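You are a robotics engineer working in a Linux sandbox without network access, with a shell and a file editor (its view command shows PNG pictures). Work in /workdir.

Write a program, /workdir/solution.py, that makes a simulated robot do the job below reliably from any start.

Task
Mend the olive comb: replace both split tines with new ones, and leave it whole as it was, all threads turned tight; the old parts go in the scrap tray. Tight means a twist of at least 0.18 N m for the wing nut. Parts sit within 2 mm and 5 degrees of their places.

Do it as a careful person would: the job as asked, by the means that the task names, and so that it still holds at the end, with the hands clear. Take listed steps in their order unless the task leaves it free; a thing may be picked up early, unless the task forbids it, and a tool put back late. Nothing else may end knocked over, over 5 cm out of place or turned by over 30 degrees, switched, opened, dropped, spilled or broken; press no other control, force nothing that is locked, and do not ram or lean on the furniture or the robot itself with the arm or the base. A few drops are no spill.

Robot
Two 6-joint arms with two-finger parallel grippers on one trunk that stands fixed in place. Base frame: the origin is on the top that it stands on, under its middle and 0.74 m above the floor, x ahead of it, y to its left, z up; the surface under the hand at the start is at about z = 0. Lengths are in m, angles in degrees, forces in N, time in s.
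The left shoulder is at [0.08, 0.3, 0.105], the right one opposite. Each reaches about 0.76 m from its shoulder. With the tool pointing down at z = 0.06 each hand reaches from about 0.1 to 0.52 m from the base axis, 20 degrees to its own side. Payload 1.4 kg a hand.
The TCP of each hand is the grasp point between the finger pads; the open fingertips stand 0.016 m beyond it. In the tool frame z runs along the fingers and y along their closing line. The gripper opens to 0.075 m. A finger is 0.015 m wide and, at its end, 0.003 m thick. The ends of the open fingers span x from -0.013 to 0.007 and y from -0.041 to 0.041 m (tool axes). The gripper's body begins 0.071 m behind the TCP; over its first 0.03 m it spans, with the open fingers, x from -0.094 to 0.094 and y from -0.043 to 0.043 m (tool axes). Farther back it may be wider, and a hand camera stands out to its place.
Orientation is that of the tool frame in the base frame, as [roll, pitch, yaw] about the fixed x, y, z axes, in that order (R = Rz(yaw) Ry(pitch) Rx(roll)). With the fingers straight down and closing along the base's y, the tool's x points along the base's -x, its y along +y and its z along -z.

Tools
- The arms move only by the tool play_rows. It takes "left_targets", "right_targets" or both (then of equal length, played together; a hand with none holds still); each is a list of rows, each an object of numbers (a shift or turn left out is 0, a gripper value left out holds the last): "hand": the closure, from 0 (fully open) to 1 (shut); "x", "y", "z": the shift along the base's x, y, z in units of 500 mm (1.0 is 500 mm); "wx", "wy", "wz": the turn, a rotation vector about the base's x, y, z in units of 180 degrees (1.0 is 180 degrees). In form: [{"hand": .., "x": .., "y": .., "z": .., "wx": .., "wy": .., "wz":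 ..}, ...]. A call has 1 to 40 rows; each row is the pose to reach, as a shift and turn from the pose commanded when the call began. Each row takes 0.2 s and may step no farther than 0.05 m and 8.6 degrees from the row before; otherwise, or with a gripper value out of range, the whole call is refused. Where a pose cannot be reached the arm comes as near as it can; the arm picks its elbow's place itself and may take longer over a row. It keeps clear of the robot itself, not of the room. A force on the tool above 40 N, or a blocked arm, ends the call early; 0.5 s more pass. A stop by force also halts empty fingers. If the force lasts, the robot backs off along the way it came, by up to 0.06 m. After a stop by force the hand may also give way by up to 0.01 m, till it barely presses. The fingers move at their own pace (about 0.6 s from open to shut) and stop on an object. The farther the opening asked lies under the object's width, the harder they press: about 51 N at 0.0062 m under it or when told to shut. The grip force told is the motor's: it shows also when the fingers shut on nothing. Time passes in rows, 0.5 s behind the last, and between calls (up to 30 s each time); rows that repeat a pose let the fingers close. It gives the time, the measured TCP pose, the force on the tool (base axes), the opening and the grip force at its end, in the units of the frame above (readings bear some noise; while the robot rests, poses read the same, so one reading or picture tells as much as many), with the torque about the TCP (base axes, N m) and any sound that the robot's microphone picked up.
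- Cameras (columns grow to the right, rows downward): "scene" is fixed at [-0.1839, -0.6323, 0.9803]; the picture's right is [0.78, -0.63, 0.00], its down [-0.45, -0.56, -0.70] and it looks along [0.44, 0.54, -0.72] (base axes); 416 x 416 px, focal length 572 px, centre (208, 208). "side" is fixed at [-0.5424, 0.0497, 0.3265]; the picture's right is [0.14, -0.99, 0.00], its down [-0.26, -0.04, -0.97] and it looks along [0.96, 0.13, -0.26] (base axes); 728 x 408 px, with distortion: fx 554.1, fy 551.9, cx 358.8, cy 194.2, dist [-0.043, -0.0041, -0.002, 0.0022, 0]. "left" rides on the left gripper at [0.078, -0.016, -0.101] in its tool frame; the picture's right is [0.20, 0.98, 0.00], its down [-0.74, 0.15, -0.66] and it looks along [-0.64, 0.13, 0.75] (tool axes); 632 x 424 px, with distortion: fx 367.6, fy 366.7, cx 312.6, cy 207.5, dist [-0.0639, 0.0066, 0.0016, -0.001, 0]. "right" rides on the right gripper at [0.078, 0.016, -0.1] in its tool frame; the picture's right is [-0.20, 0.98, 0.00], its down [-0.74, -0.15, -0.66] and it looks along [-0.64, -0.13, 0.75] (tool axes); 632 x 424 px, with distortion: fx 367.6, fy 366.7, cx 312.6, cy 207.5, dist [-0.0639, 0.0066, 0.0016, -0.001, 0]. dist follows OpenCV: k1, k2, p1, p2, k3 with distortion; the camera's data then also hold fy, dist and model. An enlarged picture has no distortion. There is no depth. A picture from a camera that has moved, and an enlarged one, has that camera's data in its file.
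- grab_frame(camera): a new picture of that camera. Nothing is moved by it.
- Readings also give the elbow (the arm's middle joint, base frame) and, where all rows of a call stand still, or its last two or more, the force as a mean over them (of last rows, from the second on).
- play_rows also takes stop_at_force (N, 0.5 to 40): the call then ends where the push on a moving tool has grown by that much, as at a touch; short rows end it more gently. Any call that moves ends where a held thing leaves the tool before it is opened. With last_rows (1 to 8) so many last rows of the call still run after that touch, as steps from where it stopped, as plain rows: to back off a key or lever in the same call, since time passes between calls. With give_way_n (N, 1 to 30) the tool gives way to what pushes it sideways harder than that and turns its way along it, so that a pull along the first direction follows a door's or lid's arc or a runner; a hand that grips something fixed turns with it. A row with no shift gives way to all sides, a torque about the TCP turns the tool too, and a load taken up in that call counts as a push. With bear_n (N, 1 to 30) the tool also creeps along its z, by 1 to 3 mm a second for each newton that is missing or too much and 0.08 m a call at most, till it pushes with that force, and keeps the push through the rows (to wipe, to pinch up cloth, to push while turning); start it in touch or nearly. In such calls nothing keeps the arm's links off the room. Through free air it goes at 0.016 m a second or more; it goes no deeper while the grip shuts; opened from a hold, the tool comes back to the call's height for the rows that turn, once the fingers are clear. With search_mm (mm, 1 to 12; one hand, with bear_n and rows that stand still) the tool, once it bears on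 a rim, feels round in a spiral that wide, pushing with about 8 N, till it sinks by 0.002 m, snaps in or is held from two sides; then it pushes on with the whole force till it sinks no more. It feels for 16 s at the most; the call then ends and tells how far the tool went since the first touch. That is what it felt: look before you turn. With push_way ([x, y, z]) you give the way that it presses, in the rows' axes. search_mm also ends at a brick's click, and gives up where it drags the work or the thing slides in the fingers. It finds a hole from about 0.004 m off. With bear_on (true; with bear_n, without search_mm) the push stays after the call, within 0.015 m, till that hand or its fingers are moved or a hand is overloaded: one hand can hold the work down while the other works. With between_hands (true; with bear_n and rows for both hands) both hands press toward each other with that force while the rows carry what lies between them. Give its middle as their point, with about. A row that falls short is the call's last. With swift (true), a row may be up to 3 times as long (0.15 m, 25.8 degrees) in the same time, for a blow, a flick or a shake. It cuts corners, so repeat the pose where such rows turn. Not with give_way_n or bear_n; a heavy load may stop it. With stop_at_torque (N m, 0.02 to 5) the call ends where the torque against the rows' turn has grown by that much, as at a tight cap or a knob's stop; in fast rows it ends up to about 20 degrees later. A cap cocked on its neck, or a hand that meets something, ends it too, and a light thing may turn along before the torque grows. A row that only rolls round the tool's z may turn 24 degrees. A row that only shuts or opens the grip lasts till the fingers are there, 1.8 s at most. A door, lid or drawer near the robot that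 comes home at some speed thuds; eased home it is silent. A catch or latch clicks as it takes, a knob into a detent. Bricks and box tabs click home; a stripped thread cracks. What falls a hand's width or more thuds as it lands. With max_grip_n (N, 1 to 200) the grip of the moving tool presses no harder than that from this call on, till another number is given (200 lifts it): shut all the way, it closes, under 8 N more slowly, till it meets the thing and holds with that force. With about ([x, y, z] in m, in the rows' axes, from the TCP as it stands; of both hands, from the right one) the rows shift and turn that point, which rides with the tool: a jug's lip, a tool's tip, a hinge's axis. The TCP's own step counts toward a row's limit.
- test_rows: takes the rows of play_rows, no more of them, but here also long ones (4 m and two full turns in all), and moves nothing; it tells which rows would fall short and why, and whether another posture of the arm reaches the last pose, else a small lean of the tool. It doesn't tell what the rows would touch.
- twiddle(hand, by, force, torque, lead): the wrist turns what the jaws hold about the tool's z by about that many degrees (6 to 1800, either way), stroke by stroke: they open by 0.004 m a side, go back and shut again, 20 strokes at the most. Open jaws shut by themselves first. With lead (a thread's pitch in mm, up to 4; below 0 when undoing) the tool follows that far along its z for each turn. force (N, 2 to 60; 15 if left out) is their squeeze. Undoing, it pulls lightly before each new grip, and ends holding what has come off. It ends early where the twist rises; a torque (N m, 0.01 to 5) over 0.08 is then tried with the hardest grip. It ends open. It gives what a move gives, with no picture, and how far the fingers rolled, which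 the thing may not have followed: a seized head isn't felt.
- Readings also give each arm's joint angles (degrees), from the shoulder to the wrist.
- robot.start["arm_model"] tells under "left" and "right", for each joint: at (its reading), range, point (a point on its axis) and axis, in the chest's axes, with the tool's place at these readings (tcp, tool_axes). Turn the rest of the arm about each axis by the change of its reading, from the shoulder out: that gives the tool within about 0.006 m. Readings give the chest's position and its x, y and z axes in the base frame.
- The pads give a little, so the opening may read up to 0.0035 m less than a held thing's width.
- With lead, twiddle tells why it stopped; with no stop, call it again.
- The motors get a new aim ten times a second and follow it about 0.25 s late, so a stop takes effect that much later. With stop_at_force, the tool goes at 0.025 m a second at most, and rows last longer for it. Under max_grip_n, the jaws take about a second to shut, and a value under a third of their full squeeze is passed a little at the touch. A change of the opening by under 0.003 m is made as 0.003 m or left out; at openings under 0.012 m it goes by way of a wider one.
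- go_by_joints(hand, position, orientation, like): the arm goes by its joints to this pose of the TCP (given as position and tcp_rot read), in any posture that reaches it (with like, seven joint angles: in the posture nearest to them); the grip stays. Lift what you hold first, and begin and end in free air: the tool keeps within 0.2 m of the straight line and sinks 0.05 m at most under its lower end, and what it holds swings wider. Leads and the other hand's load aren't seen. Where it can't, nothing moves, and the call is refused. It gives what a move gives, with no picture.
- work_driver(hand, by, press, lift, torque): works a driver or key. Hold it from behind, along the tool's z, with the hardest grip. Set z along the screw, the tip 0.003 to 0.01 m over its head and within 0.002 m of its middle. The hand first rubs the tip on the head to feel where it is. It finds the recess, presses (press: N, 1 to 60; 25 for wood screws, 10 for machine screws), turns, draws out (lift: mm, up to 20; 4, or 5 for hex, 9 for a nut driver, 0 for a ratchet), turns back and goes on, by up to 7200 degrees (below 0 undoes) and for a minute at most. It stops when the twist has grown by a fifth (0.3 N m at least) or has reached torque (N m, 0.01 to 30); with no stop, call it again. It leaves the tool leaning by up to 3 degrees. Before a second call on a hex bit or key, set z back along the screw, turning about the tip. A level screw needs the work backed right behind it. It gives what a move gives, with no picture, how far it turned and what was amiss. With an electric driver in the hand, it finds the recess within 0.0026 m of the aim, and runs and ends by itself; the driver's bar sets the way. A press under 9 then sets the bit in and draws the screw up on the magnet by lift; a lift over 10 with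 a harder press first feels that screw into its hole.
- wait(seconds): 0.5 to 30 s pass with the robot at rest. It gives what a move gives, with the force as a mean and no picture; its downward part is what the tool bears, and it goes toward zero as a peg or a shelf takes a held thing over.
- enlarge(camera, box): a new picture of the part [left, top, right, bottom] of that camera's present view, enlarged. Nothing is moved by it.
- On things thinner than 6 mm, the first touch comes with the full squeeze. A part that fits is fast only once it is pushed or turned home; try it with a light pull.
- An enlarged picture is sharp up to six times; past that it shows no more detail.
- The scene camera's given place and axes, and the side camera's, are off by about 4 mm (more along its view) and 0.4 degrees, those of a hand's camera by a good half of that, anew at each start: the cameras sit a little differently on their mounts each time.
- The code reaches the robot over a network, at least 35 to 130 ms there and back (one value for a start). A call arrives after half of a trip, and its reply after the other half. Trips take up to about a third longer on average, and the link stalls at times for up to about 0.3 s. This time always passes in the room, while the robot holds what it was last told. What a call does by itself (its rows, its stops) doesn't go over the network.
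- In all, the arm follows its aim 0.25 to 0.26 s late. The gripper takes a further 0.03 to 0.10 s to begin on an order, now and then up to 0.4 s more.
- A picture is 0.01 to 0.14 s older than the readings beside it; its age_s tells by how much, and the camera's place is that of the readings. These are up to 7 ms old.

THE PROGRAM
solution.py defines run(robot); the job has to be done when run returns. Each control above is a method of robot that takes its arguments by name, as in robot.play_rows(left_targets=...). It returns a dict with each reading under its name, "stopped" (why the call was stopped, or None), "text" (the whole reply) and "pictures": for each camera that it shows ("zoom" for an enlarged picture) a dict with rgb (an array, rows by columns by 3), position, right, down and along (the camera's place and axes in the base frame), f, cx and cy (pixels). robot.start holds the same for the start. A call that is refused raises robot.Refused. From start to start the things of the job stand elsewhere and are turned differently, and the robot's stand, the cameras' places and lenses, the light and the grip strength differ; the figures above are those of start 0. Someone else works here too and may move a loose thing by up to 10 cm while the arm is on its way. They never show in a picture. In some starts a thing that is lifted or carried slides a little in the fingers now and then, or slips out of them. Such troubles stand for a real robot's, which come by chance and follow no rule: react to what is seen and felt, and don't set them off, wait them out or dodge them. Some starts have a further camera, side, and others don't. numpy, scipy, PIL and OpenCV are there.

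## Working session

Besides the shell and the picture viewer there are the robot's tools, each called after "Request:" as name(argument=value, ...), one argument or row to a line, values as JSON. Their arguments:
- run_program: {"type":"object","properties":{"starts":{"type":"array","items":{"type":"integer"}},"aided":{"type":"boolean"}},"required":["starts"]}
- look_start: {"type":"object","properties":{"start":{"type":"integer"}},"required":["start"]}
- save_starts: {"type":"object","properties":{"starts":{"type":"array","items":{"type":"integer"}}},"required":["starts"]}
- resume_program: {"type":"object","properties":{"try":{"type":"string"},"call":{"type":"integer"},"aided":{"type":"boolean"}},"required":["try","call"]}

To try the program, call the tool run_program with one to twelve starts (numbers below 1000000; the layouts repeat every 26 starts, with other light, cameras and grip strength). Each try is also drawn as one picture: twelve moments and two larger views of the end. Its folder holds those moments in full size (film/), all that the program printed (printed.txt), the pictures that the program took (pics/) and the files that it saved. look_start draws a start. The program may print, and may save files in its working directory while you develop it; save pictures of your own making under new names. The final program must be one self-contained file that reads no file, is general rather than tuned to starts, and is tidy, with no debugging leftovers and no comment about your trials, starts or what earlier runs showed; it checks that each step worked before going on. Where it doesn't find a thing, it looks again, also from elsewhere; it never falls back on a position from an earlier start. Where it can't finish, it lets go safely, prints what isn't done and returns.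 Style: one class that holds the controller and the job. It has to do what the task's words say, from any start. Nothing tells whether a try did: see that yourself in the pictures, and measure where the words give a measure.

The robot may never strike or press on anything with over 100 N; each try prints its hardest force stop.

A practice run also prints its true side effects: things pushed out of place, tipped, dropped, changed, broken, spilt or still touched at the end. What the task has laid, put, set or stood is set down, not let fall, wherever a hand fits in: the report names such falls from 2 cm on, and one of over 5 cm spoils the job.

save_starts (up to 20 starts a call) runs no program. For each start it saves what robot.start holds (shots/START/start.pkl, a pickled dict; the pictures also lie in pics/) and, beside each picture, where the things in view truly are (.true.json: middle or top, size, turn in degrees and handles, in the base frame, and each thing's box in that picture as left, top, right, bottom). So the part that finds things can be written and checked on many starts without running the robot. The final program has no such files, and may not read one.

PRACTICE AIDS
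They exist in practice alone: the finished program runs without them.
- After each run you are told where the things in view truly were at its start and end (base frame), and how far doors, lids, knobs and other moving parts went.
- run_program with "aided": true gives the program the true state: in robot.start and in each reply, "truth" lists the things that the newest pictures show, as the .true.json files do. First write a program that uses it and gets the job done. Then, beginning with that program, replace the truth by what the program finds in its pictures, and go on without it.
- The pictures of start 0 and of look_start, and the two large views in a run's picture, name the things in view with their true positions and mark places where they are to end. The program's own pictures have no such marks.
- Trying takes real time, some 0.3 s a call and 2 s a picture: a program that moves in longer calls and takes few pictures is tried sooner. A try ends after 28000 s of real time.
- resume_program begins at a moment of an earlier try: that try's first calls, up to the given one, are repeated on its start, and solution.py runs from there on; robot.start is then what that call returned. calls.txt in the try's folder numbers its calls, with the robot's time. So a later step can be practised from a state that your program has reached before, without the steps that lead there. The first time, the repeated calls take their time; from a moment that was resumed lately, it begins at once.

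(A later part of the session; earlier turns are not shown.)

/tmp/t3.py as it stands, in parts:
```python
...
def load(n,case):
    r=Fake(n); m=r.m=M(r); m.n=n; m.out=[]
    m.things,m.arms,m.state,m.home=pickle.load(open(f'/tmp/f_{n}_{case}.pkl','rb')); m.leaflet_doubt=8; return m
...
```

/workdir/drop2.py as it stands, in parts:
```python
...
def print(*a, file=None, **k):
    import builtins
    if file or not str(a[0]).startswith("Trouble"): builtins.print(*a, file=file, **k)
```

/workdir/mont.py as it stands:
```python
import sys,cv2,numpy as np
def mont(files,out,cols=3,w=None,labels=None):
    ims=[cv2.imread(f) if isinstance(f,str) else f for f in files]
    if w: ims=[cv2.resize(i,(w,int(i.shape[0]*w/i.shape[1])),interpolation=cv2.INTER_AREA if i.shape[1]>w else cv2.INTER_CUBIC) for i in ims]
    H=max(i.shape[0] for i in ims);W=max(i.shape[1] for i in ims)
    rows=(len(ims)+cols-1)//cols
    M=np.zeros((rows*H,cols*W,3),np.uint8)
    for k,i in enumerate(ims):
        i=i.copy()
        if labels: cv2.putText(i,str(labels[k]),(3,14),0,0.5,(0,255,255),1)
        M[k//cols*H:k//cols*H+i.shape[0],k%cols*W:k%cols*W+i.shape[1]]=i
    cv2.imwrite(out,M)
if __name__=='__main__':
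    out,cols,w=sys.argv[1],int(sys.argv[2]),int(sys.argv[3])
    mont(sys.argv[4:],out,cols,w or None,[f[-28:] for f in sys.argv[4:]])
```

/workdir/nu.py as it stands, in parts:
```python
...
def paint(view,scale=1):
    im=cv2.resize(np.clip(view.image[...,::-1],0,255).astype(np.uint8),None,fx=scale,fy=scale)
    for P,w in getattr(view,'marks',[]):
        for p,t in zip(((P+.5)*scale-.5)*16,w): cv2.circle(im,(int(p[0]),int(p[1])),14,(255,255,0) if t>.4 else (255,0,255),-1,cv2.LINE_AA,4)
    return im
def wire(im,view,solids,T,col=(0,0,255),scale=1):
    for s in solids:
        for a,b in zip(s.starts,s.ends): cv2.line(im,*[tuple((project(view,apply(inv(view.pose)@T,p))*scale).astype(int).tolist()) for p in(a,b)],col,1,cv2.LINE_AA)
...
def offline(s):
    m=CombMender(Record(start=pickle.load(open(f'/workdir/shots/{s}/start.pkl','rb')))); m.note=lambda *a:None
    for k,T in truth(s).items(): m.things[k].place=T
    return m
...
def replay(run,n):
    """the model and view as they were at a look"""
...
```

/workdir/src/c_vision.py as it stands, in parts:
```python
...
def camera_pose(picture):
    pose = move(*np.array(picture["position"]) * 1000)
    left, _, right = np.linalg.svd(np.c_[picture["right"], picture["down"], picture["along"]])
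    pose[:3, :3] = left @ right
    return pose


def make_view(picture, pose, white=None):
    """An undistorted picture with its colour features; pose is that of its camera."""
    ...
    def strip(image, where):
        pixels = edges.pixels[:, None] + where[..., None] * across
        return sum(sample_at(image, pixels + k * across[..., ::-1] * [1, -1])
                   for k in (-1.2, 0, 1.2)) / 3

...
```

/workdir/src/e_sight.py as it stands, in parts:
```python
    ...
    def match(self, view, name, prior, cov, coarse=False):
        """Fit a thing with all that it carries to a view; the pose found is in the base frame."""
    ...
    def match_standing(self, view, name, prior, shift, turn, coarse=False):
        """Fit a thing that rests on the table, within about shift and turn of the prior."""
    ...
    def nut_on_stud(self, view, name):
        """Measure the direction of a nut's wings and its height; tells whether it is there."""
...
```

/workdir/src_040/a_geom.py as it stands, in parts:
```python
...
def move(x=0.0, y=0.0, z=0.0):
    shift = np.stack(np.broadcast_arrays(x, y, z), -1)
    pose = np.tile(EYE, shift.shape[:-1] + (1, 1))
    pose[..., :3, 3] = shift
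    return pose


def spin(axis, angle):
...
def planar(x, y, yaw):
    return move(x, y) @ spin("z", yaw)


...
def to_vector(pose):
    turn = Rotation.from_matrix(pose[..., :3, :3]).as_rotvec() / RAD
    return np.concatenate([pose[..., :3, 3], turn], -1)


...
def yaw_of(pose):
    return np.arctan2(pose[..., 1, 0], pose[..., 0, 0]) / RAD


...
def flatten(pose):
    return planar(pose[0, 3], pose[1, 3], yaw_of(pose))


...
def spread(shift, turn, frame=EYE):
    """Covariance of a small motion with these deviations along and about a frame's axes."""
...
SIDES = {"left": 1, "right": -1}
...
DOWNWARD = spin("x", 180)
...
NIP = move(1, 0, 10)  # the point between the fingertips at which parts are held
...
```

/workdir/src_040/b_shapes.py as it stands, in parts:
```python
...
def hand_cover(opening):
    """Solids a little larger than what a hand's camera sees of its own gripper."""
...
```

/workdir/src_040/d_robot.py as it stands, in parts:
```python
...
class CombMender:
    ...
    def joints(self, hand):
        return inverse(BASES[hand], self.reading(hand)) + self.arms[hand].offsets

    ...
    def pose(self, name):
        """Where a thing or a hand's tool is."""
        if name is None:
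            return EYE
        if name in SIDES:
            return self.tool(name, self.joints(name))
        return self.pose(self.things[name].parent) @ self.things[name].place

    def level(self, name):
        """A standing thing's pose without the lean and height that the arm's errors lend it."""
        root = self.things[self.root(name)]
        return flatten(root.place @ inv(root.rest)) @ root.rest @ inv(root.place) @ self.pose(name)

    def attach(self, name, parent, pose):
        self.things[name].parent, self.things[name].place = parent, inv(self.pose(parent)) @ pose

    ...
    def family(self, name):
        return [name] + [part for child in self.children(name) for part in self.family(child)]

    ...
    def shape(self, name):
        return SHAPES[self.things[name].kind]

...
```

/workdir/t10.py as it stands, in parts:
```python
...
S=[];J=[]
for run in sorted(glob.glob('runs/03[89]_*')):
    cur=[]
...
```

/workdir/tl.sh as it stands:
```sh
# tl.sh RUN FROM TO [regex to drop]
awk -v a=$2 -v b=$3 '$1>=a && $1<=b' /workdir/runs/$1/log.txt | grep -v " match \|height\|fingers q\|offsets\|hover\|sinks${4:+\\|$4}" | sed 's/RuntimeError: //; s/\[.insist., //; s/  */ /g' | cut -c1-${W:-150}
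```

View /workdir/v/a.png

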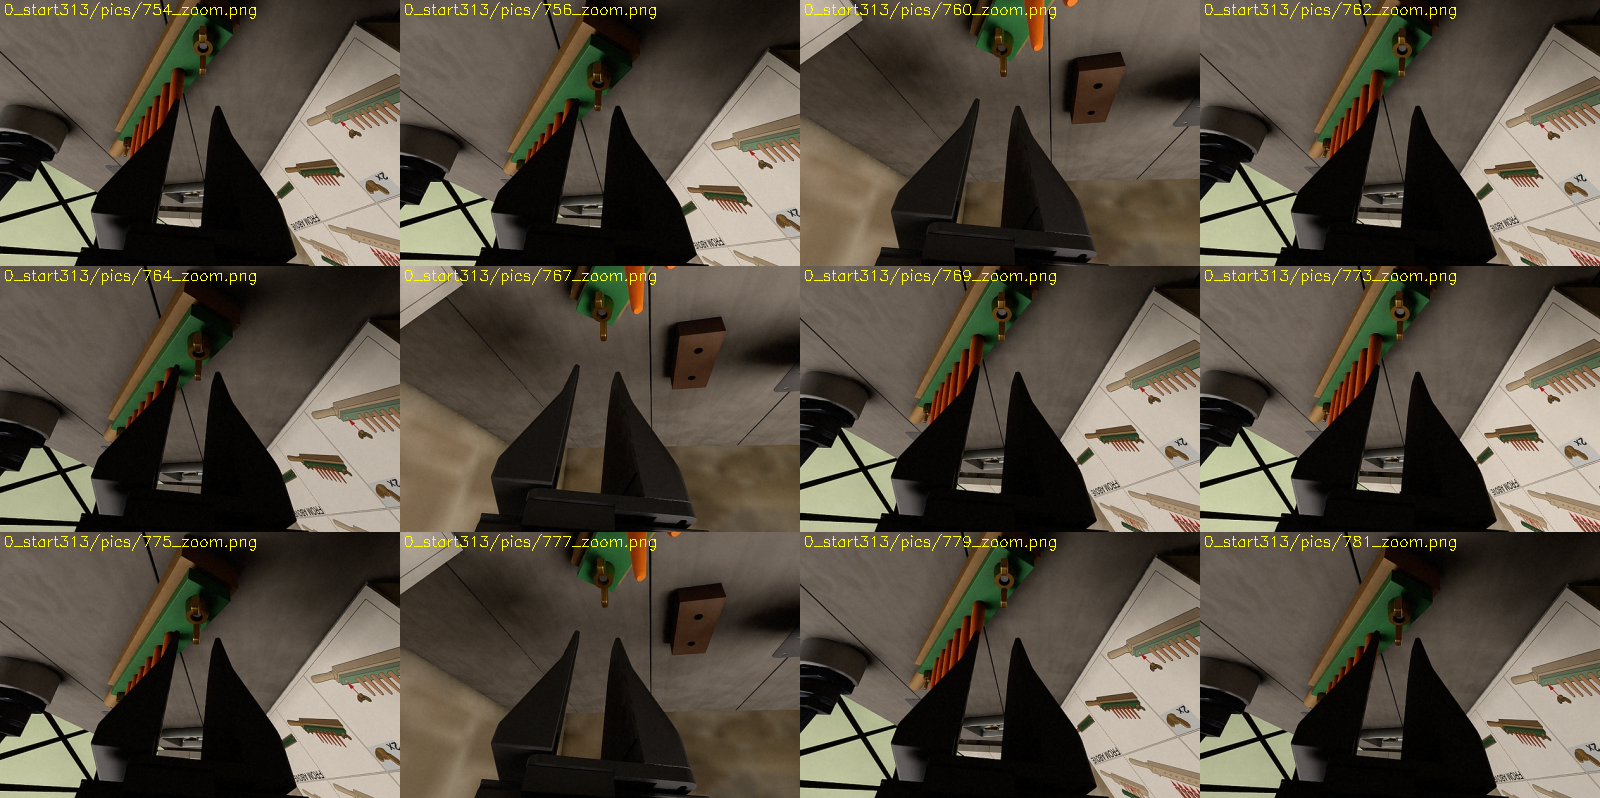

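Request:
run_program(
  starts=[311,313,314,316,320],
)

```text
start 311: the program ran to its end; ended at 826 s after 596 calls; force stops 0; side effects: none; picture: runs/041_start311/film.png
truly, at the start (base frame, m): olive comb middle [0.333, 0.246, 0.026], turned -169.0 degrees; tine middle [0.449, 0.268, 0.058], turned -169.0 degrees; tine middle [0.594, 0.417, 0.054], turned -135.0 degrees; tine middle [0.402, 0.259, 0.058], turned -169.0 degrees; tine middle [0.378, 0.254, 0.058], turned -169.0 degrees; tine middle [0.559, 0.382, 0.054], turned -135.0 degrees; tine middle [0.331, 0.245, 0.058], turned -169.0 degrees; keeper bar middle [0.39, 0.257, 0.036], turned -169.0 degrees; wing nut middle [0.493, 0.276, 0.053], turned -169.0 degrees; wing nut middle [0.287, 0.237, 0.053], turned -169.0 degrees; split tine middle [0.425, 0.263, 0.058], turned -169.0 degrees; split tine middle [0.355, 0.25, 0.058], turned -169.0 degrees; scrap tray top [0.168, -0.094, 0.004], turned -149.0 degrees; scrap tray middle [0.168, -0.094, 0.014], turned -149.0 degrees; leaflet middle [0.541, -0.021, 0.133], turned -138.0 degrees
truly, at the end (base frame, m): olive comb middle [0.332, 0.245, 0.026], turned -169.0 degrees; tine middle [0.448, 0.268, 0.058], turned -175.0 degrees; tine middle [0.424, 0.263, 0.058], turned 130.0 degrees; tine middle [0.401, 0.259, 0.058], turned -169.0 degrees; tine middle [0.377, 0.254, 0.058], turned -177.0 degrees; tine middle [0.354, 0.249, 0.058], turned 132.0 degrees; tine middle [0.33, 0.245, 0.058], turned -172.0 degrees; keeper bar middle [0.389, 0.256, 0.036], turned -169.0 degrees; wing nut middle [0.492, 0.277, 0.053], turned -65.0 degrees; wing nut middle [0.286, 0.236, 0.052], turned 130.0 degrees; split tine middle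 [0.193, -0.132, 0.01], turned 125.0 degrees; split tine middle [0.162, -0.087, 0.01], turned 126.0 degrees; scrap tray top [0.168, -0.094, 0.004], turned -149.0 degrees; scrap tray middle [0.168, -0.094, 0.014], turned -149.0 degrees; leaflet middle [0.541, -0.021, 0.133], turned -138.0 degrees
The comb is mended.

start 313: the program ran to its end; ended at 848 s after 602 calls; force stops 0; side effects: none; picture: runs/041_start313/film.png
truly, at the start (base frame, m): olive comb middle [0.219, 0.046, 0.026], turned -128.0 degrees; tine middle [0.292, 0.139, 0.058], turned -128.0 degrees; tine middle [0.225, 0.315, 0.054], turned -90.0 degrees; tine middle [0.262, 0.101, 0.058], turned -128.0 degrees; tine middle [0.248, 0.082, 0.058], turned -128.0 degrees; tine middle [0.225, 0.265, 0.054], turned -90.0 degrees; tine middle [0.218, 0.045, 0.058], turned -128.0 degrees; keeper bar middle [0.255, 0.092, 0.036], turned -128.0 degrees; wing nut middle [0.32, 0.174, 0.053], turned -128.0 degrees; wing nut middle [0.19, 0.009, 0.053], turned -128.0 degrees; split tine middle [0.277, 0.12, 0.058], turned -128.0 degrees; split tine middle [0.233, 0.064, 0.058], turned -128.0 degrees; scrap tray top [0.24, -0.379, 0.004], turned -72.0 degrees; scrap tray middle [0.24, -0.379, 0.014], turned -72.0 degrees; leaflet middle [0.526, -0.059, 0.133], turned -94.0 degrees
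truly, at the end (base frame, m): olive comb middle [0.218, 0.045, 0.026], turned -126.0 degrees; tine middle [0.287, 0.141, 0.058], turned -126.0 degrees; tine middle [0.273, 0.122, 0.058], turned -155.0 degrees; tine middle [0.259, 0.102, 0.058], turned -126.0 degrees; tine middle [0.245, 0.082, 0.058], turned -126.0 degrees; tine middle [0.231, 0.063, 0.058], turned -140.0 degrees; tine middle [0.217, 0.044, 0.058], turned -126.0 degrees; keeper bar middle [0.253, 0.093, 0.036], turned -126.0 degrees; wing nut middle [0.313, 0.178, 0.053], turned 101.0 degrees; wing nut middle [0.191, 0.007, 0.052], turned -136.0 degrees; split tine middle [0.238, -0.399, 0.01], turned -81.0 degrees; split tine middle [0.264, -0.377, 0.021], turned 70.0 degrees; scrap tray top [0.24, -0.379, 0.004], turned -72.0 degrees; leaflet middle [0.526, -0.059, 0.133], turned -94.0 degrees; scrap tray middle [0.24, -0.379, 0.014], turned -72.0 degrees
The comb is mended.

start 314: the program ran to its end; ended at 938 s after 670 calls; force stops 0; side effects: none; picture: runs/041_start314/film.png
truly, at the start (base frame, m): olive comb middle [0.416, -0.003, 0.026], turned -94.0 degrees; tine middle [0.425, 0.115, 0.058], turned -94.0 degrees; tine middle [0.275, 0.165, 0.054], turned -90.0 degrees; tine middle [0.421, 0.067, 0.058], turned -94.0 degrees; tine middle [0.419, 0.043, 0.058], turned -94.0 degrees; tine middle [0.275, 0.115, 0.054], turned -90.0 degrees; tine middle [0.416, -0.005, 0.058], turned -94.0 degrees; keeper bar middle [0.42, 0.055, 0.036], turned -94.0 degrees; wing nut middle [0.428, 0.159, 0.053], turned -94.0 degrees; wing nut middle [0.412, -0.05, 0.053], turned -94.0 degrees; split tine middle [0.423, 0.091, 0.058], turned -94.0 degrees; split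 tine middle [0.417, 0.019, 0.058], turned -94.0 degrees; scrap tray top [0.193, -0.506, 0.004], turned -97.0 degrees; leaflet middle [0.598, -0.147, 0.133], turned -96.0 degrees; scrap tray middle [0.193, -0.506, 0.014], turned -97.0 degrees
truly, at the end (base frame, m): olive comb middle [0.414, -0.008, 0.026], turned -95.0 degrees; tine middle [0.425, 0.109, 0.058], turned -97.0 degrees; tine middle [0.416, 0.014, 0.058], turned -78.0 degrees; tine middle [0.421, 0.061, 0.058], turned -91.0 degrees; tine middle [0.419, 0.037, 0.058], turned -94.0 degrees; tine middle [0.423, 0.085, 0.058], turned -50.0 degrees; tine middle [0.414, -0.011, 0.058], turned -94.0 degrees; keeper bar middle [0.42, 0.049, 0.036], turned -95.0 degrees; wing nut middle [0.429, 0.154, 0.053], turned 152.0 degrees; wing nut middle [0.41, -0.055, 0.052], turned -165.0 degrees; split tine middle [0.202, -0.545, 0.01], turned -105.0 degrees; split tine middle [0.174, -0.505, 0.01], turned 118.0 degrees; scrap tray top [0.193, -0.506, 0.004], turned -97.0 degrees; scrap tray middle [0.193, -0.506, 0.014], turned -97.0 degrees; leaflet middle [0.598, -0.147, 0.133], turned -96.0 degrees
The comb is mended.

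start 316: the program ran to its end; ended at 826 s after 594 calls; force stops 0; side effects: none; picture: runs/041_start316/film.png
truly, at the start (base frame, m): olive comb middle [0.329, 0.002, 0.026], turned -93.0 degrees; tine middle [0.336, 0.119, 0.058], turned -93.0 degrees; tine middle [0.275, 0.265, 0.054], turned -90.0 degrees; tine middle [0.333, 0.072, 0.058], turned -93.0 degrees; tine middle [0.331, 0.048, 0.058], turned -93.0 degrees; tine middle [0.275, 0.215, 0.054], turned -90.0 degrees; tine middle [0.329, 0.0, 0.058], turned -93.0 degrees; keeper bar middle [0.332, 0.06, 0.036], turned -93.0 degrees; wing nut middle [0.338, 0.164, 0.053], turned -93.0 degrees; wing nut middle [0.326, -0.045, 0.053], turned -93.0 degrees; split tine middle [0.334, 0.096, 0.058], turned -93.0 degrees; split tine middle [0.33, 0.024, 0.058], turned -93.0 degrees; scrap tray top [0.35, -0.386, 0.004], turned -85.0 degrees; scrap tray middle [0.35, -0.386, 0.014], turned -85.0 degrees; leaflet middle [0.554, -0.053, 0.133], turned -102.0 degrees
truly, at the end (base frame, m): olive comb middle [0.315, 0.011, 0.026], turned -103.0 degrees; tine middle [0.341, 0.126, 0.058], turned -102.0 degrees; tine middle [0.336, 0.102, 0.058], turned -88.0 degrees; tine middle [0.33, 0.079, 0.058], turned -103.0 degrees; tine middle [0.325, 0.056, 0.058], turned -107.0 degrees; tine middle [0.32, 0.032, 0.058], turned -103.0 degrees; tine middle [0.314, 0.009, 0.058], turned -98.0 degrees; keeper bar middle [0.327, 0.067, 0.036], turned -103.0 degrees; wing nut middle [0.351, 0.17, 0.053], turned 9.0 degrees; wing nut middle [0.304, -0.035, 0.053], turned -10.0 degrees; split tine middle [0.327, -0.387, 0.01], turned 4.0 degrees; split tine middle [0.347, -0.382, 0.01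], turned 165.0 degrees; scrap tray top [0.35, -0.386, 0.004], turned -85.0 degrees; scrap tray middle [0.35, -0.386, 0.014], turned -85.0 degrees
The comb is mended.

start 320: the program ran to its end; ended at 870 s after 635 calls; force stops 0; side effects: none; picture: runs/041_start320/film.png
truly, at the start (base frame, m): olive comb middle [0.363, 0.114, 0.026], turned -154.0 degrees; tine middle [0.469, 0.165, 0.058], turned -154.0 degrees; tine middle [0.594, 0.417, 0.054], turned -135.0 degrees; tine middle [0.426, 0.144, 0.058], turned -154.0 degrees; tine middle [0.404, 0.134, 0.058], turned -154.0 degrees; tine middle [0.559, 0.382, 0.054], turned -135.0 degrees; tine middle [0.361, 0.113, 0.058], turned -154.0 degrees; keeper bar middle [0.415, 0.139, 0.036], turned -154.0 degrees; wing nut middle [0.51, 0.185, 0.053], turned -154.0 degrees; wing nut middle [0.32, 0.094, 0.053], turned -154.0 degrees; split tine middle [0.447, 0.155, 0.058], turned -154.0 degrees; split tine middle [0.382, 0.124, 0.058], turned -154.0 degrees; scrap tray top [0.195, -0.143, 0.004], turned -129.0 degrees; scrap tray middle [0.195, -0.143, 0.014], turned -129.0 degrees; leaflet middle [0.609, 0.044, 0.133], turned -141.0 degrees
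truly, at the end (base frame, m): olive comb middle [0.363, 0.116, 0.026], turned -154.0 degrees; tine middle [0.469, 0.169, 0.058], turned -170.0 degrees; tine middle [0.383, 0.126, 0.058], turned 146.0 degrees; tine middle [0.426, 0.147, 0.058], turned -170.0 degrees; tine middle [0.404, 0.137, 0.058], turned -176.0 degrees; tine middle [0.447, 0.158, 0.058], turned 133.0 degrees; tine middle [0.361, 0.115, 0.058], turned -159.0 degrees; keeper bar middle [0.416, 0.142, 0.036], turned -154.0 degrees; wing nut middle [0.509, 0.189, 0.053], turned -82.0 degrees; wing nut middle [0.321, 0.095, 0.053], turned -158.0 degrees; split tine middle [0.165, -0.106, 0.01], turned -63.0 degrees; split tine middle [0.188, -0.173, 0.01], turned 54.0 degrees; scrap tray top [0.195, -0.143, 0.004], turned -129.0 degrees; scrap tray middle [0.195, -0.143, 0.014], turned -129.0 degrees
The comb is mended.
```

```bash
cd /workdir && cat >> nu.py <<'E'
def shot(run,n):
    """a picture of a run without the dev log, as a view"""
    d,=glob.glob(f'/workdir/runs/{run}'); p=json.load(open(f'{d}/pics/{n:03d}_zoom.json')); p['rgb']=cv2.imread(f'{d}/pics/{n:03d}_zoom.png')[...,::-1].copy()
    v=make_view(p,camera_pose(p)); v.cover=[]; return v
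def shots(run):
    d,=glob.glob(f'/workdir/runs/{run}')
    return sorted((int(f.split('/')[-1].split('_')[0]),camera_pose(json.load(open(f)))) for f in glob.glob(f'{d}/pics/*_zoom.json'))
E
cat > t11.py <<'E'
from nu import *
m=offline(1); m.things['comb'].place=planar(251,93,-127)
for n in (754,756,760,762,764,767,769,777):
    v=shot('040_start313',n); v.camera='left'; v.cover=[(hand_cover(23),inv(m.arms['left'].mount))]
    m.things['first nut'].place=move(-105,0,42)@spin('z',85+127)
    f=m.match_standing(v,'comb',planar(251,93,-127),6,3,True); m.things['comb'].place=f.pose
    ok=m.nut_on_stud(v,'first nut'); print(n,round(f.quality,2),ok,round(yaw_of(m.things['first nut'].place),1),round(yaw_of(m.pose('first nut')),1))
print([(n,int(p[2,3])) for n,p in shots('040_start311') if 330<n<560])
E
python3 t11.py
```

```text
754 0.75 True -148.4 84.5
756 0.74 True -149.4 83.5
760 0.76 True -148.3 84.6
762 0.74 True -148.3 84.5
764 0.74 True -149.7 83.2
767 0.77 True -148.5 84.6
769 0.74 True -148.4 84.5
777 0.77 True -148.2 84.9
[(335, 98), (336, 98), (338, 96), (340, 98), (342, 98), (343, 98), (345, 98), (351, 128), (352, 128), (354, 151), (356, 151), (363, 219), (364, 219), (366, 218), (368, 221), (374, 222), (375, 222), (377, 220), (379, 200), (385, 199), (386, 199), (389, 197), (391, 182), (397, 113), (399, 93), (406, 152), (418, 219), (419, 219), (421, 219), (423, 221), (429, 220), (430, 220), (432, 218), (434, 203), (440, 203), (441, 203), (443, 202), (446, 179), (452, 110), (454, 101), (456, 100), (463, 152), (470, 219), (471, 219), (473, 218), (476, 219), (479, 188), (480, 188), (482, 188), (486, 138), (490, 223), (491, 223), (493, 157), (500, 179), (501, 179), (506, 162), (507, 162), (509, 163), (511, 163), (515, 171), (518, 185), (526, 183), (532, 183), (539,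 182), (543, 181), (548, 181), (552, 181), (556, 179)]
```

```bash
cd /workdir && python3 mont.py v/a.png 4 400 runs/040_start311/pics/{363,366,368,374,377,379,385,389,391,421,473,479}_zoom.png; awk '$1>=335 && $1<=372' runs/040_start311/calls.txt | awk '{printf "%s:%s:%s ",$1,$2,substr($4,1,1)}'; echo; awk '/fit the bar/{p=1} /run down/{p=0} p' runs/041_start311/log.txt | sed 's/  */ /g' | cut -c1-120
```

```text
335:456.1:p 336:457.1:p 337:457.1:e 338:457.5:e 339:459.1:p 340:459.1:e 341:460.9:p 342:460.9:e 343:462.0:p 344:464.1:p 345:464.9:p 346:466.0:p 347:467.0:p 348:467.1:e 349:467.4:e 350:469.0:p 351:469.0:e 352:471.5:p 353:471.5:e 354:472.5:p 355:474.7:p 356:475.4:p 357:476.6:p 358:479.1:p 359:479.1:e 360:480.6:p 361:480.7:e 362:481.7:p 363:483.4:p 364:484.1:p 365:485.1:p 366:486.4:p 367:488.1:p 368:488.1:e 369:488.9:p 370:490.3:p 371:491.1:p 372:491.8:p 
324 458 ===== fit the bar cpu 39
324 458 pick bar left cost 6.4 rank 2
326 461 match left bar q 0.81 n 248 [ 1.8 0.3 0.6 0. 0.2 -0.2] False
328 464 closed on bar 33.8
330 466 closed on bar 33.8
330 466 put bar lean 0 cost 0.0
332 468 match left bar q 0.71 n 230 [-0.2 0.2 0. 0.3 0. -0. ] False
333 468 match left comb q 0.87 n 27 [ 0. -1.3 -0. -0. -0. 0.1] False
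335 470 match left comb q 0.75 n 270 [ 0.8 -0.5 -0.4 0.4 0.5 -0.2] False
337 471 match left bar q 0.72 n 230 [ 0. 0.1 0.1 0.3 -0. 0. ] False
338 472 closed on bar 33.8
340 474 match left bar q 0.75 n 239 [-0.3 -0.1 -0.2 -0. 0.1 -0. ] False
341 474 match left comb q 0.69 n 168 [ 1.4 0.1 0.2 0.3 -0.2 0. ] False
341 474 hover [-0.7 -0.7 0.3 -0.7 -0.8 -1.3]
342 477 sinks [-0.1 0.4 1. 0.1 0.1 -0.1] [0.5, 0.0, -0.4]
343 478 sinks [ 0.1 0. 1. -0. 0.1 -0. ] [0.1, -0.1, 0.3]
344 480 sinks [ 0. 0.5 -2.4 0. -0. 0. ] [0.8, 0.1, 3.7]
345 480 match left bar q 0.66 n 55 [ 0.1 0.1 0.2 0. -0.2 0.1] False
345 480 ends [ 1.12 -1.8 ]
349 483 match left comb q 0.80 n 501 [-0.4 -0.6 -0.3 0.3 0.1 0.2] False
350 483 match left bar q 0.86 n 165 [ 0. -0.2 0.4 -0. -0.3 -0. ] False
```

View /workdir/v/a.png

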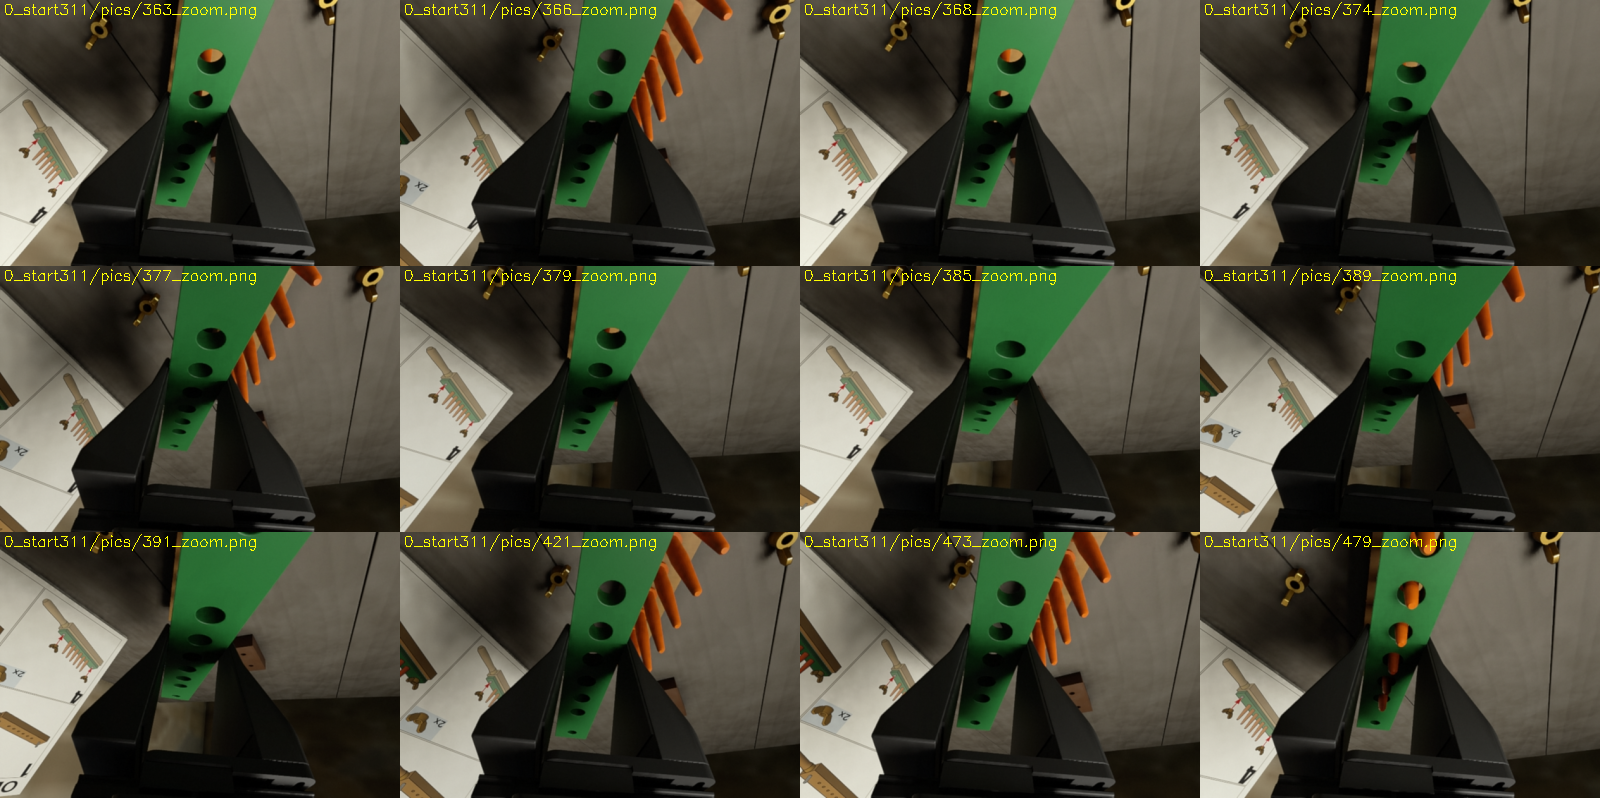

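```bash
cd /workdir && cat > t11.py <<'E'
from nu import *
import __main__; __main__.Record=Record
m,_=replay('041_start311',335); arm=m.arms['left']
def at(n):
    v=shot('040_start311',n); v.camera='left'; R=v.pose@inv(arm.given_mount)
    m.state=dict(m.state,left_position=R[:3,3]/1000,left_tcp_rot=Rotation.from_matrix(R[:3,:3]).as_euler('xyz',True))
    v.pose=m.pose('left')@arm.mount; v.cover=[(hand_cover(33.8),inv(arm.mount))]; return v
ims=[]
for a,b,c in ((363,366,368),(418,421,423),(470,473,476),(479,480,482)):
    v=at(a); nip=inv(m.things['bar'].place)@NIP
    f=m.match(v,'bar',m.pose('bar'),spread((5,0.5,5),(1.5,8,1),nip),True); m.attach('bar','left',f.pose); print('bar',round(f.quality,2),to_vector(m.things['bar'].place@DOWNWARD)); ims.append(paint(v))
    v=at(b); f=m.match_standing(v,'comb',m.level('comb'),4,3); m.things['comb'].place=f.pose; print('comb',round(f.quality,2),f.count,f.pose[:3,3],yaw_of(f.pose).round(1),to_vector(inv(flatten(f.pose))@f.pose)[3:5],np.sqrt(np.diag(f.cov))); ims.append(paint(v))
    v=at(c); print('  rel',to_vector(inv(m.pose('comb'))@m.pose('bar')),m.joints('left').round(1))
    im=paint(v)
    for k in m.family('comb'): wire(im,v,m.shape(k).solids[:1] if k=='comb' else m.shape(k).solids[-1:],m.pose(k))
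    ims.append(im)
cv2.imwrite('v/a.png',np.vstack([np.hstack([i[:330,150:520] for i in ims[k::3]]) for k in range(3)]))
E
python3 t11.py
```

```text
bar 0.66 [ 1.96 -0.07 16.84  0.54  8.02 -0.04]
comb 0.55 248 [378.52 253.15  -0.29] -166.9 [0.66 0.56] [0.91 0.73 1.11 0.41 0.46 0.45]
  rel [ -6.76  -4.93 111.24   0.48  -0.95  -3.43] [ -6.2  16.6  83.1  72.7   1.5 -15.9]
bar 0.68 [ 2.31 -0.17 16.79  1.02  8.02 -0.12]
comb 0.81 302 [385.39 253.49  -1.09] -173.5 [0.18 0.44] [0.56 0.49 0.74 0.27 0.25 0.33]
  rel [ -1.05   0.56 113.17   0.86  -0.3   -0.01] [ -7.8  17.4  81.9  72.9   2.  -14.1]
bar 0.76 [ 2.17 -0.19 16.65  0.98  8.01 -0.2 ]
comb 0.79 316 [385.37 252.18  -1.18] -173.5 [0.26 0.47] [0.57 0.51 0.76 0.27 0.24 0.31]
  rel [ -1.3    0.51 111.99   0.81  -0.15  -0.36] [ -8.   17.2  82.4  72.3   1.9 -13.8]
bar 0.76 [ 2.1  -0.23 16.57  1.09  8.01 -0.19]
comb 0.71 175 [384.78 253.81  -0.2 ] -173.0 [0.13 0.15] [1.26 0.36 0.61 0.24 0.5  0.18]
  rel [ 0.24 -0.19 80.22  0.09  0.2   0.06] [ -8.2  16.9  89.7  65.5   3.  -14.9]
```

View /workdir/v/a.png

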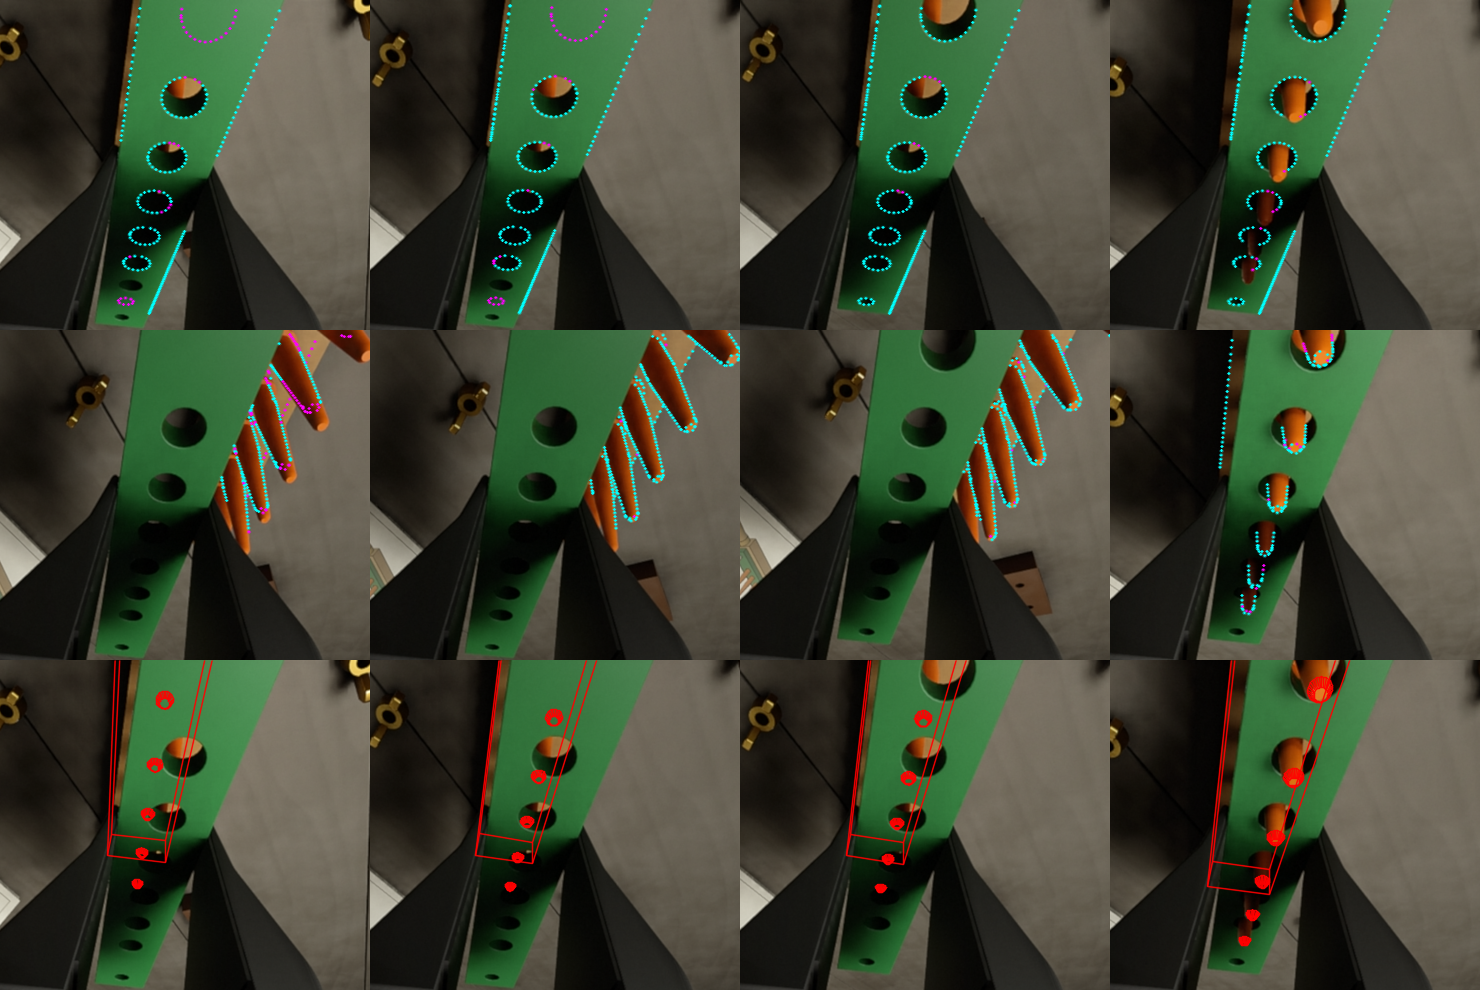

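```bash
cd /workdir && cat > t12.py <<'E'
from nu import *
import __main__,re,random; __main__.Record=Record
half=int(sys.argv[1]); out=[]; random.seed(1)
for run in sorted(glob.glob('runs/03[89]_*')+glob.glob('runs/041_*'))[half::2]:
    seen=set(); title=''
    for l in open(run+'/log.txt'):
        w=l.split()
        if len(w)>3 and w[2]=='=====': title=' '.join(w[3:-2])
        if len(w)>4 and w[2]=='match' and w[3] in SIDES and w[4] in('comb','bar') and w[0] not in seen and l.strip().endswith('False'):
            seen.add(w[0]); name=w[4]
            if name=='comb' and random.random()>(0.12 if 'nut' in title else 0.6): continue
            m,v=replay(run[5:],int(w[0])); par=m.things[name].parent
            if par=='comb': continue
            if par in SIDES: nip=inv(m.things[name].place)@NIP; F=lambda P:m.match(v,name,P,spread((1.5,.5,1.5),(1.5,2,1),nip)); f=F(m.pose(name))
            else: F=lambda P:m.match_standing(v,name,P,4,3); f=F(m.level(name))
            if f.count<50: continue
            t=time.process_time(); g=[F(f.pose@move(x)) for x in(-24,24)]
            out.append((run[5:],int(w[0]),title,name+('H' if par else ''),f.quality,f.count,[(x.quality,x.count,(inv(f.pose)@x.pose)[0,3]) for x in g],time.process_time()-t))
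pickle.dump(out,open(f'/tmp/alias{half}.pkl','wb'))
E
export OMP_NUM_THREADS=1; time (python3 t12.py 0 & python3 t12.py 1; wait); cat > t13.py <<'E'
import pickle,numpy as np
np.set_printoptions(precision=3,suppress=True,linewidth=200)
D=sum((pickle.load(open(f'/tmp/alias{h}.pkl','rb')) for h in(0,1)),[])
print('cpu',np.mean([d[-1] for d in D]))
for k in('comb','bar','barH'):
    E=[d for d in D if d[3]==k]; M=[(d[4]-q,d[0],d[1],d[2],round(d[4],2),d[5],c,round(x)) for d in E for q,c,x in d[6] if abs(x)>10 and c>=50]
    print(k,len(E),'true q',np.percentile([d[4] for d in E],[0,1,10,50]),'alias q',np.percentile([q for d in E for q,c,x in d[6] if abs(x)>10 and c>=50],[50,90,99,100]),'margin',np.percentile([m[0] for m in M],[0,1,5,10,25,50]))
    for m in sorted(M)[:7]: print('   %.3f'%m[0],*m[1:])
E
python3 t13.py
```

```text
Traceback (most recent call last):
  File "/workdir/t12.py", line 15, in <module>
    else: F=lambda P:m.match_standing(v,name,P,4,3); f=F(m.level(name))
                                                         ~~~~~~~^^^^^^
  File "<string>", line 1010, in level
ValueError: matmul: Input operand 0 does not have enough dimensions (has 0, gufunc core with signature (n?,k),(k,m?)->(n?,m?) requires 1)

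real	1m32.388s
user	1m35.150s
sys	0m0.416s
Traceback (most recent call last):
  File "/workdir/t13.py", line 3, in <module>
    D=sum((pickle.load(open(f'/tmp/alias{h}.pkl','rb')) for h in(0,1)),[])
  File "/workdir/t13.py", line 3, in <genexpr>
    D=sum((pickle.load(open(f'/tmp/alias{h}.pkl','rb')) for h in(0,1)),[])
                       ~~~~^^^^^^^^^^^^^^^^^^^^^^^^^^^
FileNotFoundError: [Errno 2] No such file or directory: '/tmp/alias0.pkl'
```

```bash
cd /workdir && sed -i "s/if par=='comb': continue/if par=='comb' or m.things[name].place is None: continue/" t12.py; export OMP_NUM_THREADS=1; python3 t12.py 0; python3 t13.py
```

```text
cpu 0.1279213953146852
comb 671 true q [0.149 0.595 0.69  0.762] alias q [0.505 0.659 0.783 0.81 ] margin [-0.631 -0.013  0.025  0.111  0.184  0.231]
   -0.631 039_start228 224 scrap split tine 2 0.15 721 663 -34
   -0.452 039_start225 13 find the parts 0.28 757 796 20
   -0.191 039_start228 224 scrap split tine 2 0.15 721 661 15
   -0.167 039_start225 13 find the parts 0.28 757 751 -28
   -0.161 039_start226 14 find the parts 0.64 636 634 -24
   -0.079 041_start314 375 fit the bar 0.63 143 125 -24
   -0.069 038_start231 468 fit the bar 0.69 145 127 24
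bar 37 true q [0.736 0.746 0.777 0.811] alias q [0.693 0.757 0.769 0.769] margin [0.036 0.043 0.055 0.06  0.065 0.109]
   0.036 041_start314 358 fit the bar 0.79 300 286 -24
   0.045 039_start248 374 fit the bar 0.76 321 300 -25
   0.054 038_start224 320 fit the bar 0.82 318 289 24
   0.054 038_start208 335 fit the bar 0.77 91 86 24
   0.055 039_start223 310 fit the bar 0.81 322 296 -25
   0.057 038_start208 333 fit the bar 0.74 90 85 -24
   0.058 038_start213 310 fit the bar 0.83 307 276 24
barH 150 true q [0.061 0.156 0.644 0.74 ] alias q [0.679 0.735 0.783 0.842] margin [-0.17  -0.062 -0.015 -0.001  0.028  0.048]
   -0.170 038_start208 341 fit the bar 0.24 168 144 -26
   -0.103 038_start208 341 fit the bar 0.24 168 169 24
   -0.092 039_start227 361 fit the bar 0.65 265 246 24
   -0.061 038_start208 343 fit the bar 0.51 204 182 -23
   -0.032 039_start223 332 fit the bar 0.54 78 78 -24
   -0.032 038_start215 347 fit the bar 0.68 72 71 24
   -0.029 039_start209 306 fit the bar 0.64 79 79 24
```

```bash
cd /workdir && cat >> t13.py <<'E'
print('----')
for k in('comb','bar','barH'):
    M=[(d[4]-q,d[0],d[1],d[2],round(d[4],2),d[5],c,round(x)) for d in D if d[3]==k and d[5]>=170 and d[4]>.55 for q,c,x in d[6] if abs(x)>10 and c>=150]
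    print(k,len(M),np.percentile([m[0] for m in M],[0,1,5,10,25,50]))
    for m in sorted(M)[:6]: print('   %.3f'%m[0],*m[1:])
E
python3 t13.py | sed -n '/----/,$p'; bash tl.sh 039_start227 352 368; grep -h "^36[0-9] .* match" runs/039_start227/log.txt
```

```text
----
comb 1288 [-0.161 -0.     0.092  0.131  0.189  0.234]
   -0.161 039_start226 14 find the parts 0.64 636 634 -24
   -0.029 038_start217 301 fit the bar 0.76 317 279 -25
   -0.027 039_start227 364 fit the bar 0.74 201 196 25
   -0.016 039_start227 364 fit the bar 0.74 201 161 -24
   -0.008 039_start228 379 fit the bar 0.77 182 170 24
   -0.005 038_start220 322 fit the bar 0.79 176 161 24
bar 70 [0.036 0.043 0.056 0.061 0.068 0.122]
   0.036 041_start314 358 fit the bar 0.79 300 286 -24
   0.045 039_start248 374 fit the bar 0.76 321 300 -25
   0.054 038_start224 320 fit the bar 0.82 318 289 24
   0.055 039_start223 310 fit the bar 0.81 322 296 -25
   0.058 038_start213 310 fit the bar 0.83 307 276 24
   0.060 041_start314 358 fit the bar 0.79 300 276 24
barH 238 [-0.092 -0.021  0.007  0.018  0.033  0.053]
   -0.092 039_start227 361 fit the bar 0.65 265 246 24
   -0.027 041_start314 374 fit the bar 0.69 195 186 24
   -0.022 039_start227 361 fit the bar 0.65 265 211 -24
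   -0.018 041_start314 366 fit the bar 0.64 205 196 24
   -0.013 041_start314 371 fit the bar 0.67 207 195 24
   -0.004 041_start314 374 fit the bar 0.69 195 171 -24
359 503 closed on bar 33.300000000000004
361 505 match right bar q 0.62 n 264 [ 1.1 -0.1  0.4 -0.  -8.9  0.3] False
362 505 match right comb q 0.78 n 68 [-0.6  0.   0.3 -0.1  0.1 -0.5] False
364 508 match right comb q 0.74 n 201 [ 0.4 -0.3  2.5  0.5 -0.   0.3] False
366 510 match right comb q 0.75 n 182 [-0.5 -0.6  2.7  0.4  0.1  0.2] False
```

```bash
cd /workdir && L(){ echo "== $1"; awk -v a=$2 -v b=$3 '$1>=a && $1<=b' runs/$1/log.txt | sed 's/  */ /g' | cut -c1-120; }; L 039_start227 354 385; L 041_start314 356 384; python3 mont.py v/a.png 3 480 runs/039_start227/k/0{355,361,368}.jpg runs/041_start314/k/0{358,366,374}.jpg
```

```text
== 039_start227
354 499 match right comb q 0.85 n 25 [-0. -0. -0. -0. 0. 1.2] False
356 500 match right comb q 0.78 n 416 [-3.7 2.5 3.4 0.5 0.7 1.3] False
358 502 match right bar q 0.72 n 192 [-0.5 0.1 -0.8 0.1 0.3 0.1] False
359 503 closed on bar 33.300000000000004
361 505 match right bar q 0.62 n 264 [ 1.1 -0.1 0.4 -0. -8.9 0.3] False
362 505 match right comb q 0.78 n 68 [-0.6 0. 0.3 -0.1 0.1 -0.5] False
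362 505 hover [ 5.9 0.2 1.3 4.4 1.2 20.1]
364 508 match right comb q 0.74 n 201 [ 0.4 -0.3 2.5 0.5 -0. 0.3] False
364 508 hover [-1.3 -0.3 -8.5 -1.3 -1.3 -8.8]
366 510 match right comb q 0.75 n 182 [-0.5 -0.6 2.7 0.4 0.1 0.2] False
366 510 hover [ 0. -0.3 -3.6 0. 0. -3.1]
367 513 sinks [ 0.5 -0.1 -2.5 -0.3 0.1 -0.2] [0.3, 1.6, -0.1]
368 515 sinks [ 0.1 -0.4 -2.5 0.1 -0. -0. ] [-0.3, -0.9, 0.6]
369 516 sinks [-0.2 -0.8 -5.6 -0.2 -0. 0. ] [0.4, 1.5, 4.0]
370 516 match right bar q 0.79 n 52 [ 0.5 0.1 -0.1 0.2 -1.4 -0.2] False
370 516 ends [0.12 4.89]
374 520 match right comb q 0.83 n 419 [-0. -0.2 2.3 0.3 0.5 0.2] False
375 520 match right bar q 0.84 n 107 [0. 0. 0.6 0.1 0.1 0.1] False
375 520 ===== run down the first nut cpu 33
375 520 strokes first nut right 0 -72.0 least 3.4
375 520 pick first nut right cost 2.0 rank 0
377 523 match right first nut q 0.71 n 271 [ 1.6 -0.6 3.1 -0.4 -0.4 -0.1] False
383 528 closed on first nut 16.0
385 531 closed on first nut 16.0
== 041_start314
356 524 pick bar left cost 11.0 rank 6
358 528 match left bar q 0.79 n 300 [ 3.2 -7.3 2.3 -0.5 0.3 -0.8] False
362 532 closed on bar 33.7
364 534 closed on bar 33.7
364 534 put bar lean 0 cost 0.0
366 540 match left bar q 0.65 n 206 [-1. -1.2 -2.7 0. 0.2 -0.4] False
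367 540 match left comb q 0.87 n 25 [-0. -0.1 -0. -0. 0. -0.2] False
369 542 match left comb q 0.71 n 432 [ 3.9 -0.2 -0.5 0.1 -0.6 -0.4] False
371 544 match left bar q 0.67 n 207 [-0.3 -0.1 -0.7 0.2 0.1 0.1] False
372 545 closed on bar 33.5
374 547 match left bar q 0.69 n 195 [-0.3 -0.2 -0.4 -0.3 0.5 -0.1] False
375 547 match left comb q 0.63 n 142 [-1.9 0.4 -0.3 0. -0.2 0.2] False
375 547 match left comb q 0.64 n 142 [-2.1 0.4 -0.5 0. -0.2 0.3] True
375 547 hover [-0.9 -1.2 -2.8 -0.9 -1.7 -3.5]
377 549 match left comb q 0.71 n 133 [-0.3 0. -0.9 0.1 -0.2 0. ] False
377 549 hover [-0.2 0. -0.2 -0.2 0.4 -0.3]
378 552 sinks [ 0.4 0.3 0.4 -0.1 -0.3 -0.1] [-1.1, 0.0, 0.0]
379 553 sinks [ 0.5 -0.1 -0.1 0. 0.1 -0. ] [0.4, 0.3, -0.1]
380 555 sinks [-0.1 -0. -1.5 0.1 0.1 -0. ] [0.1, -0.8, 1.1]
381 555 match left bar q 0.77 n 98 [ 0.4 0.1 0.4 0.1 -0.8 0.2] False
381 555 ends [-2.54 0.42][ WARN:0@0.007] global loadsave.cpp:275 findDecoder imread_('runs/039_start227/k/0355.jpg'): can't open/read file: check file path/integrity
[ WARN:0@0.009] global loadsave.cpp:275 findDecoder imread_('runs/039_start227/k/0368.jpg'): can't open/read file: check file path/integrity
Traceback (most recent call last):
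  File "/workdir/mont.py", line 15, in <module>
    mont(sys.argv[4:],out,cols,w or None,[f[-28:] for f in sys.argv[4:]])
    ~~~~^^^^^^^^^^^^^^^^^^^^^^^^^^^^^^^^^^^^^^^^^^^^^^^^^^^^^^^^^^^^^^^^^
  File "/workdir/mont.py", line 4, in mont
    if w: ims=[cv2.resize(i,(w,int(i.shape[0]*w/i.shape[1])),interpolation=cv2.INTER_AREA if i.shape[1]>w else cv2.INTER_CUBIC) for i in ims]
                                   ^^^^^^^
AttributeError: 'NoneType' object has no attribute 'shape'
```

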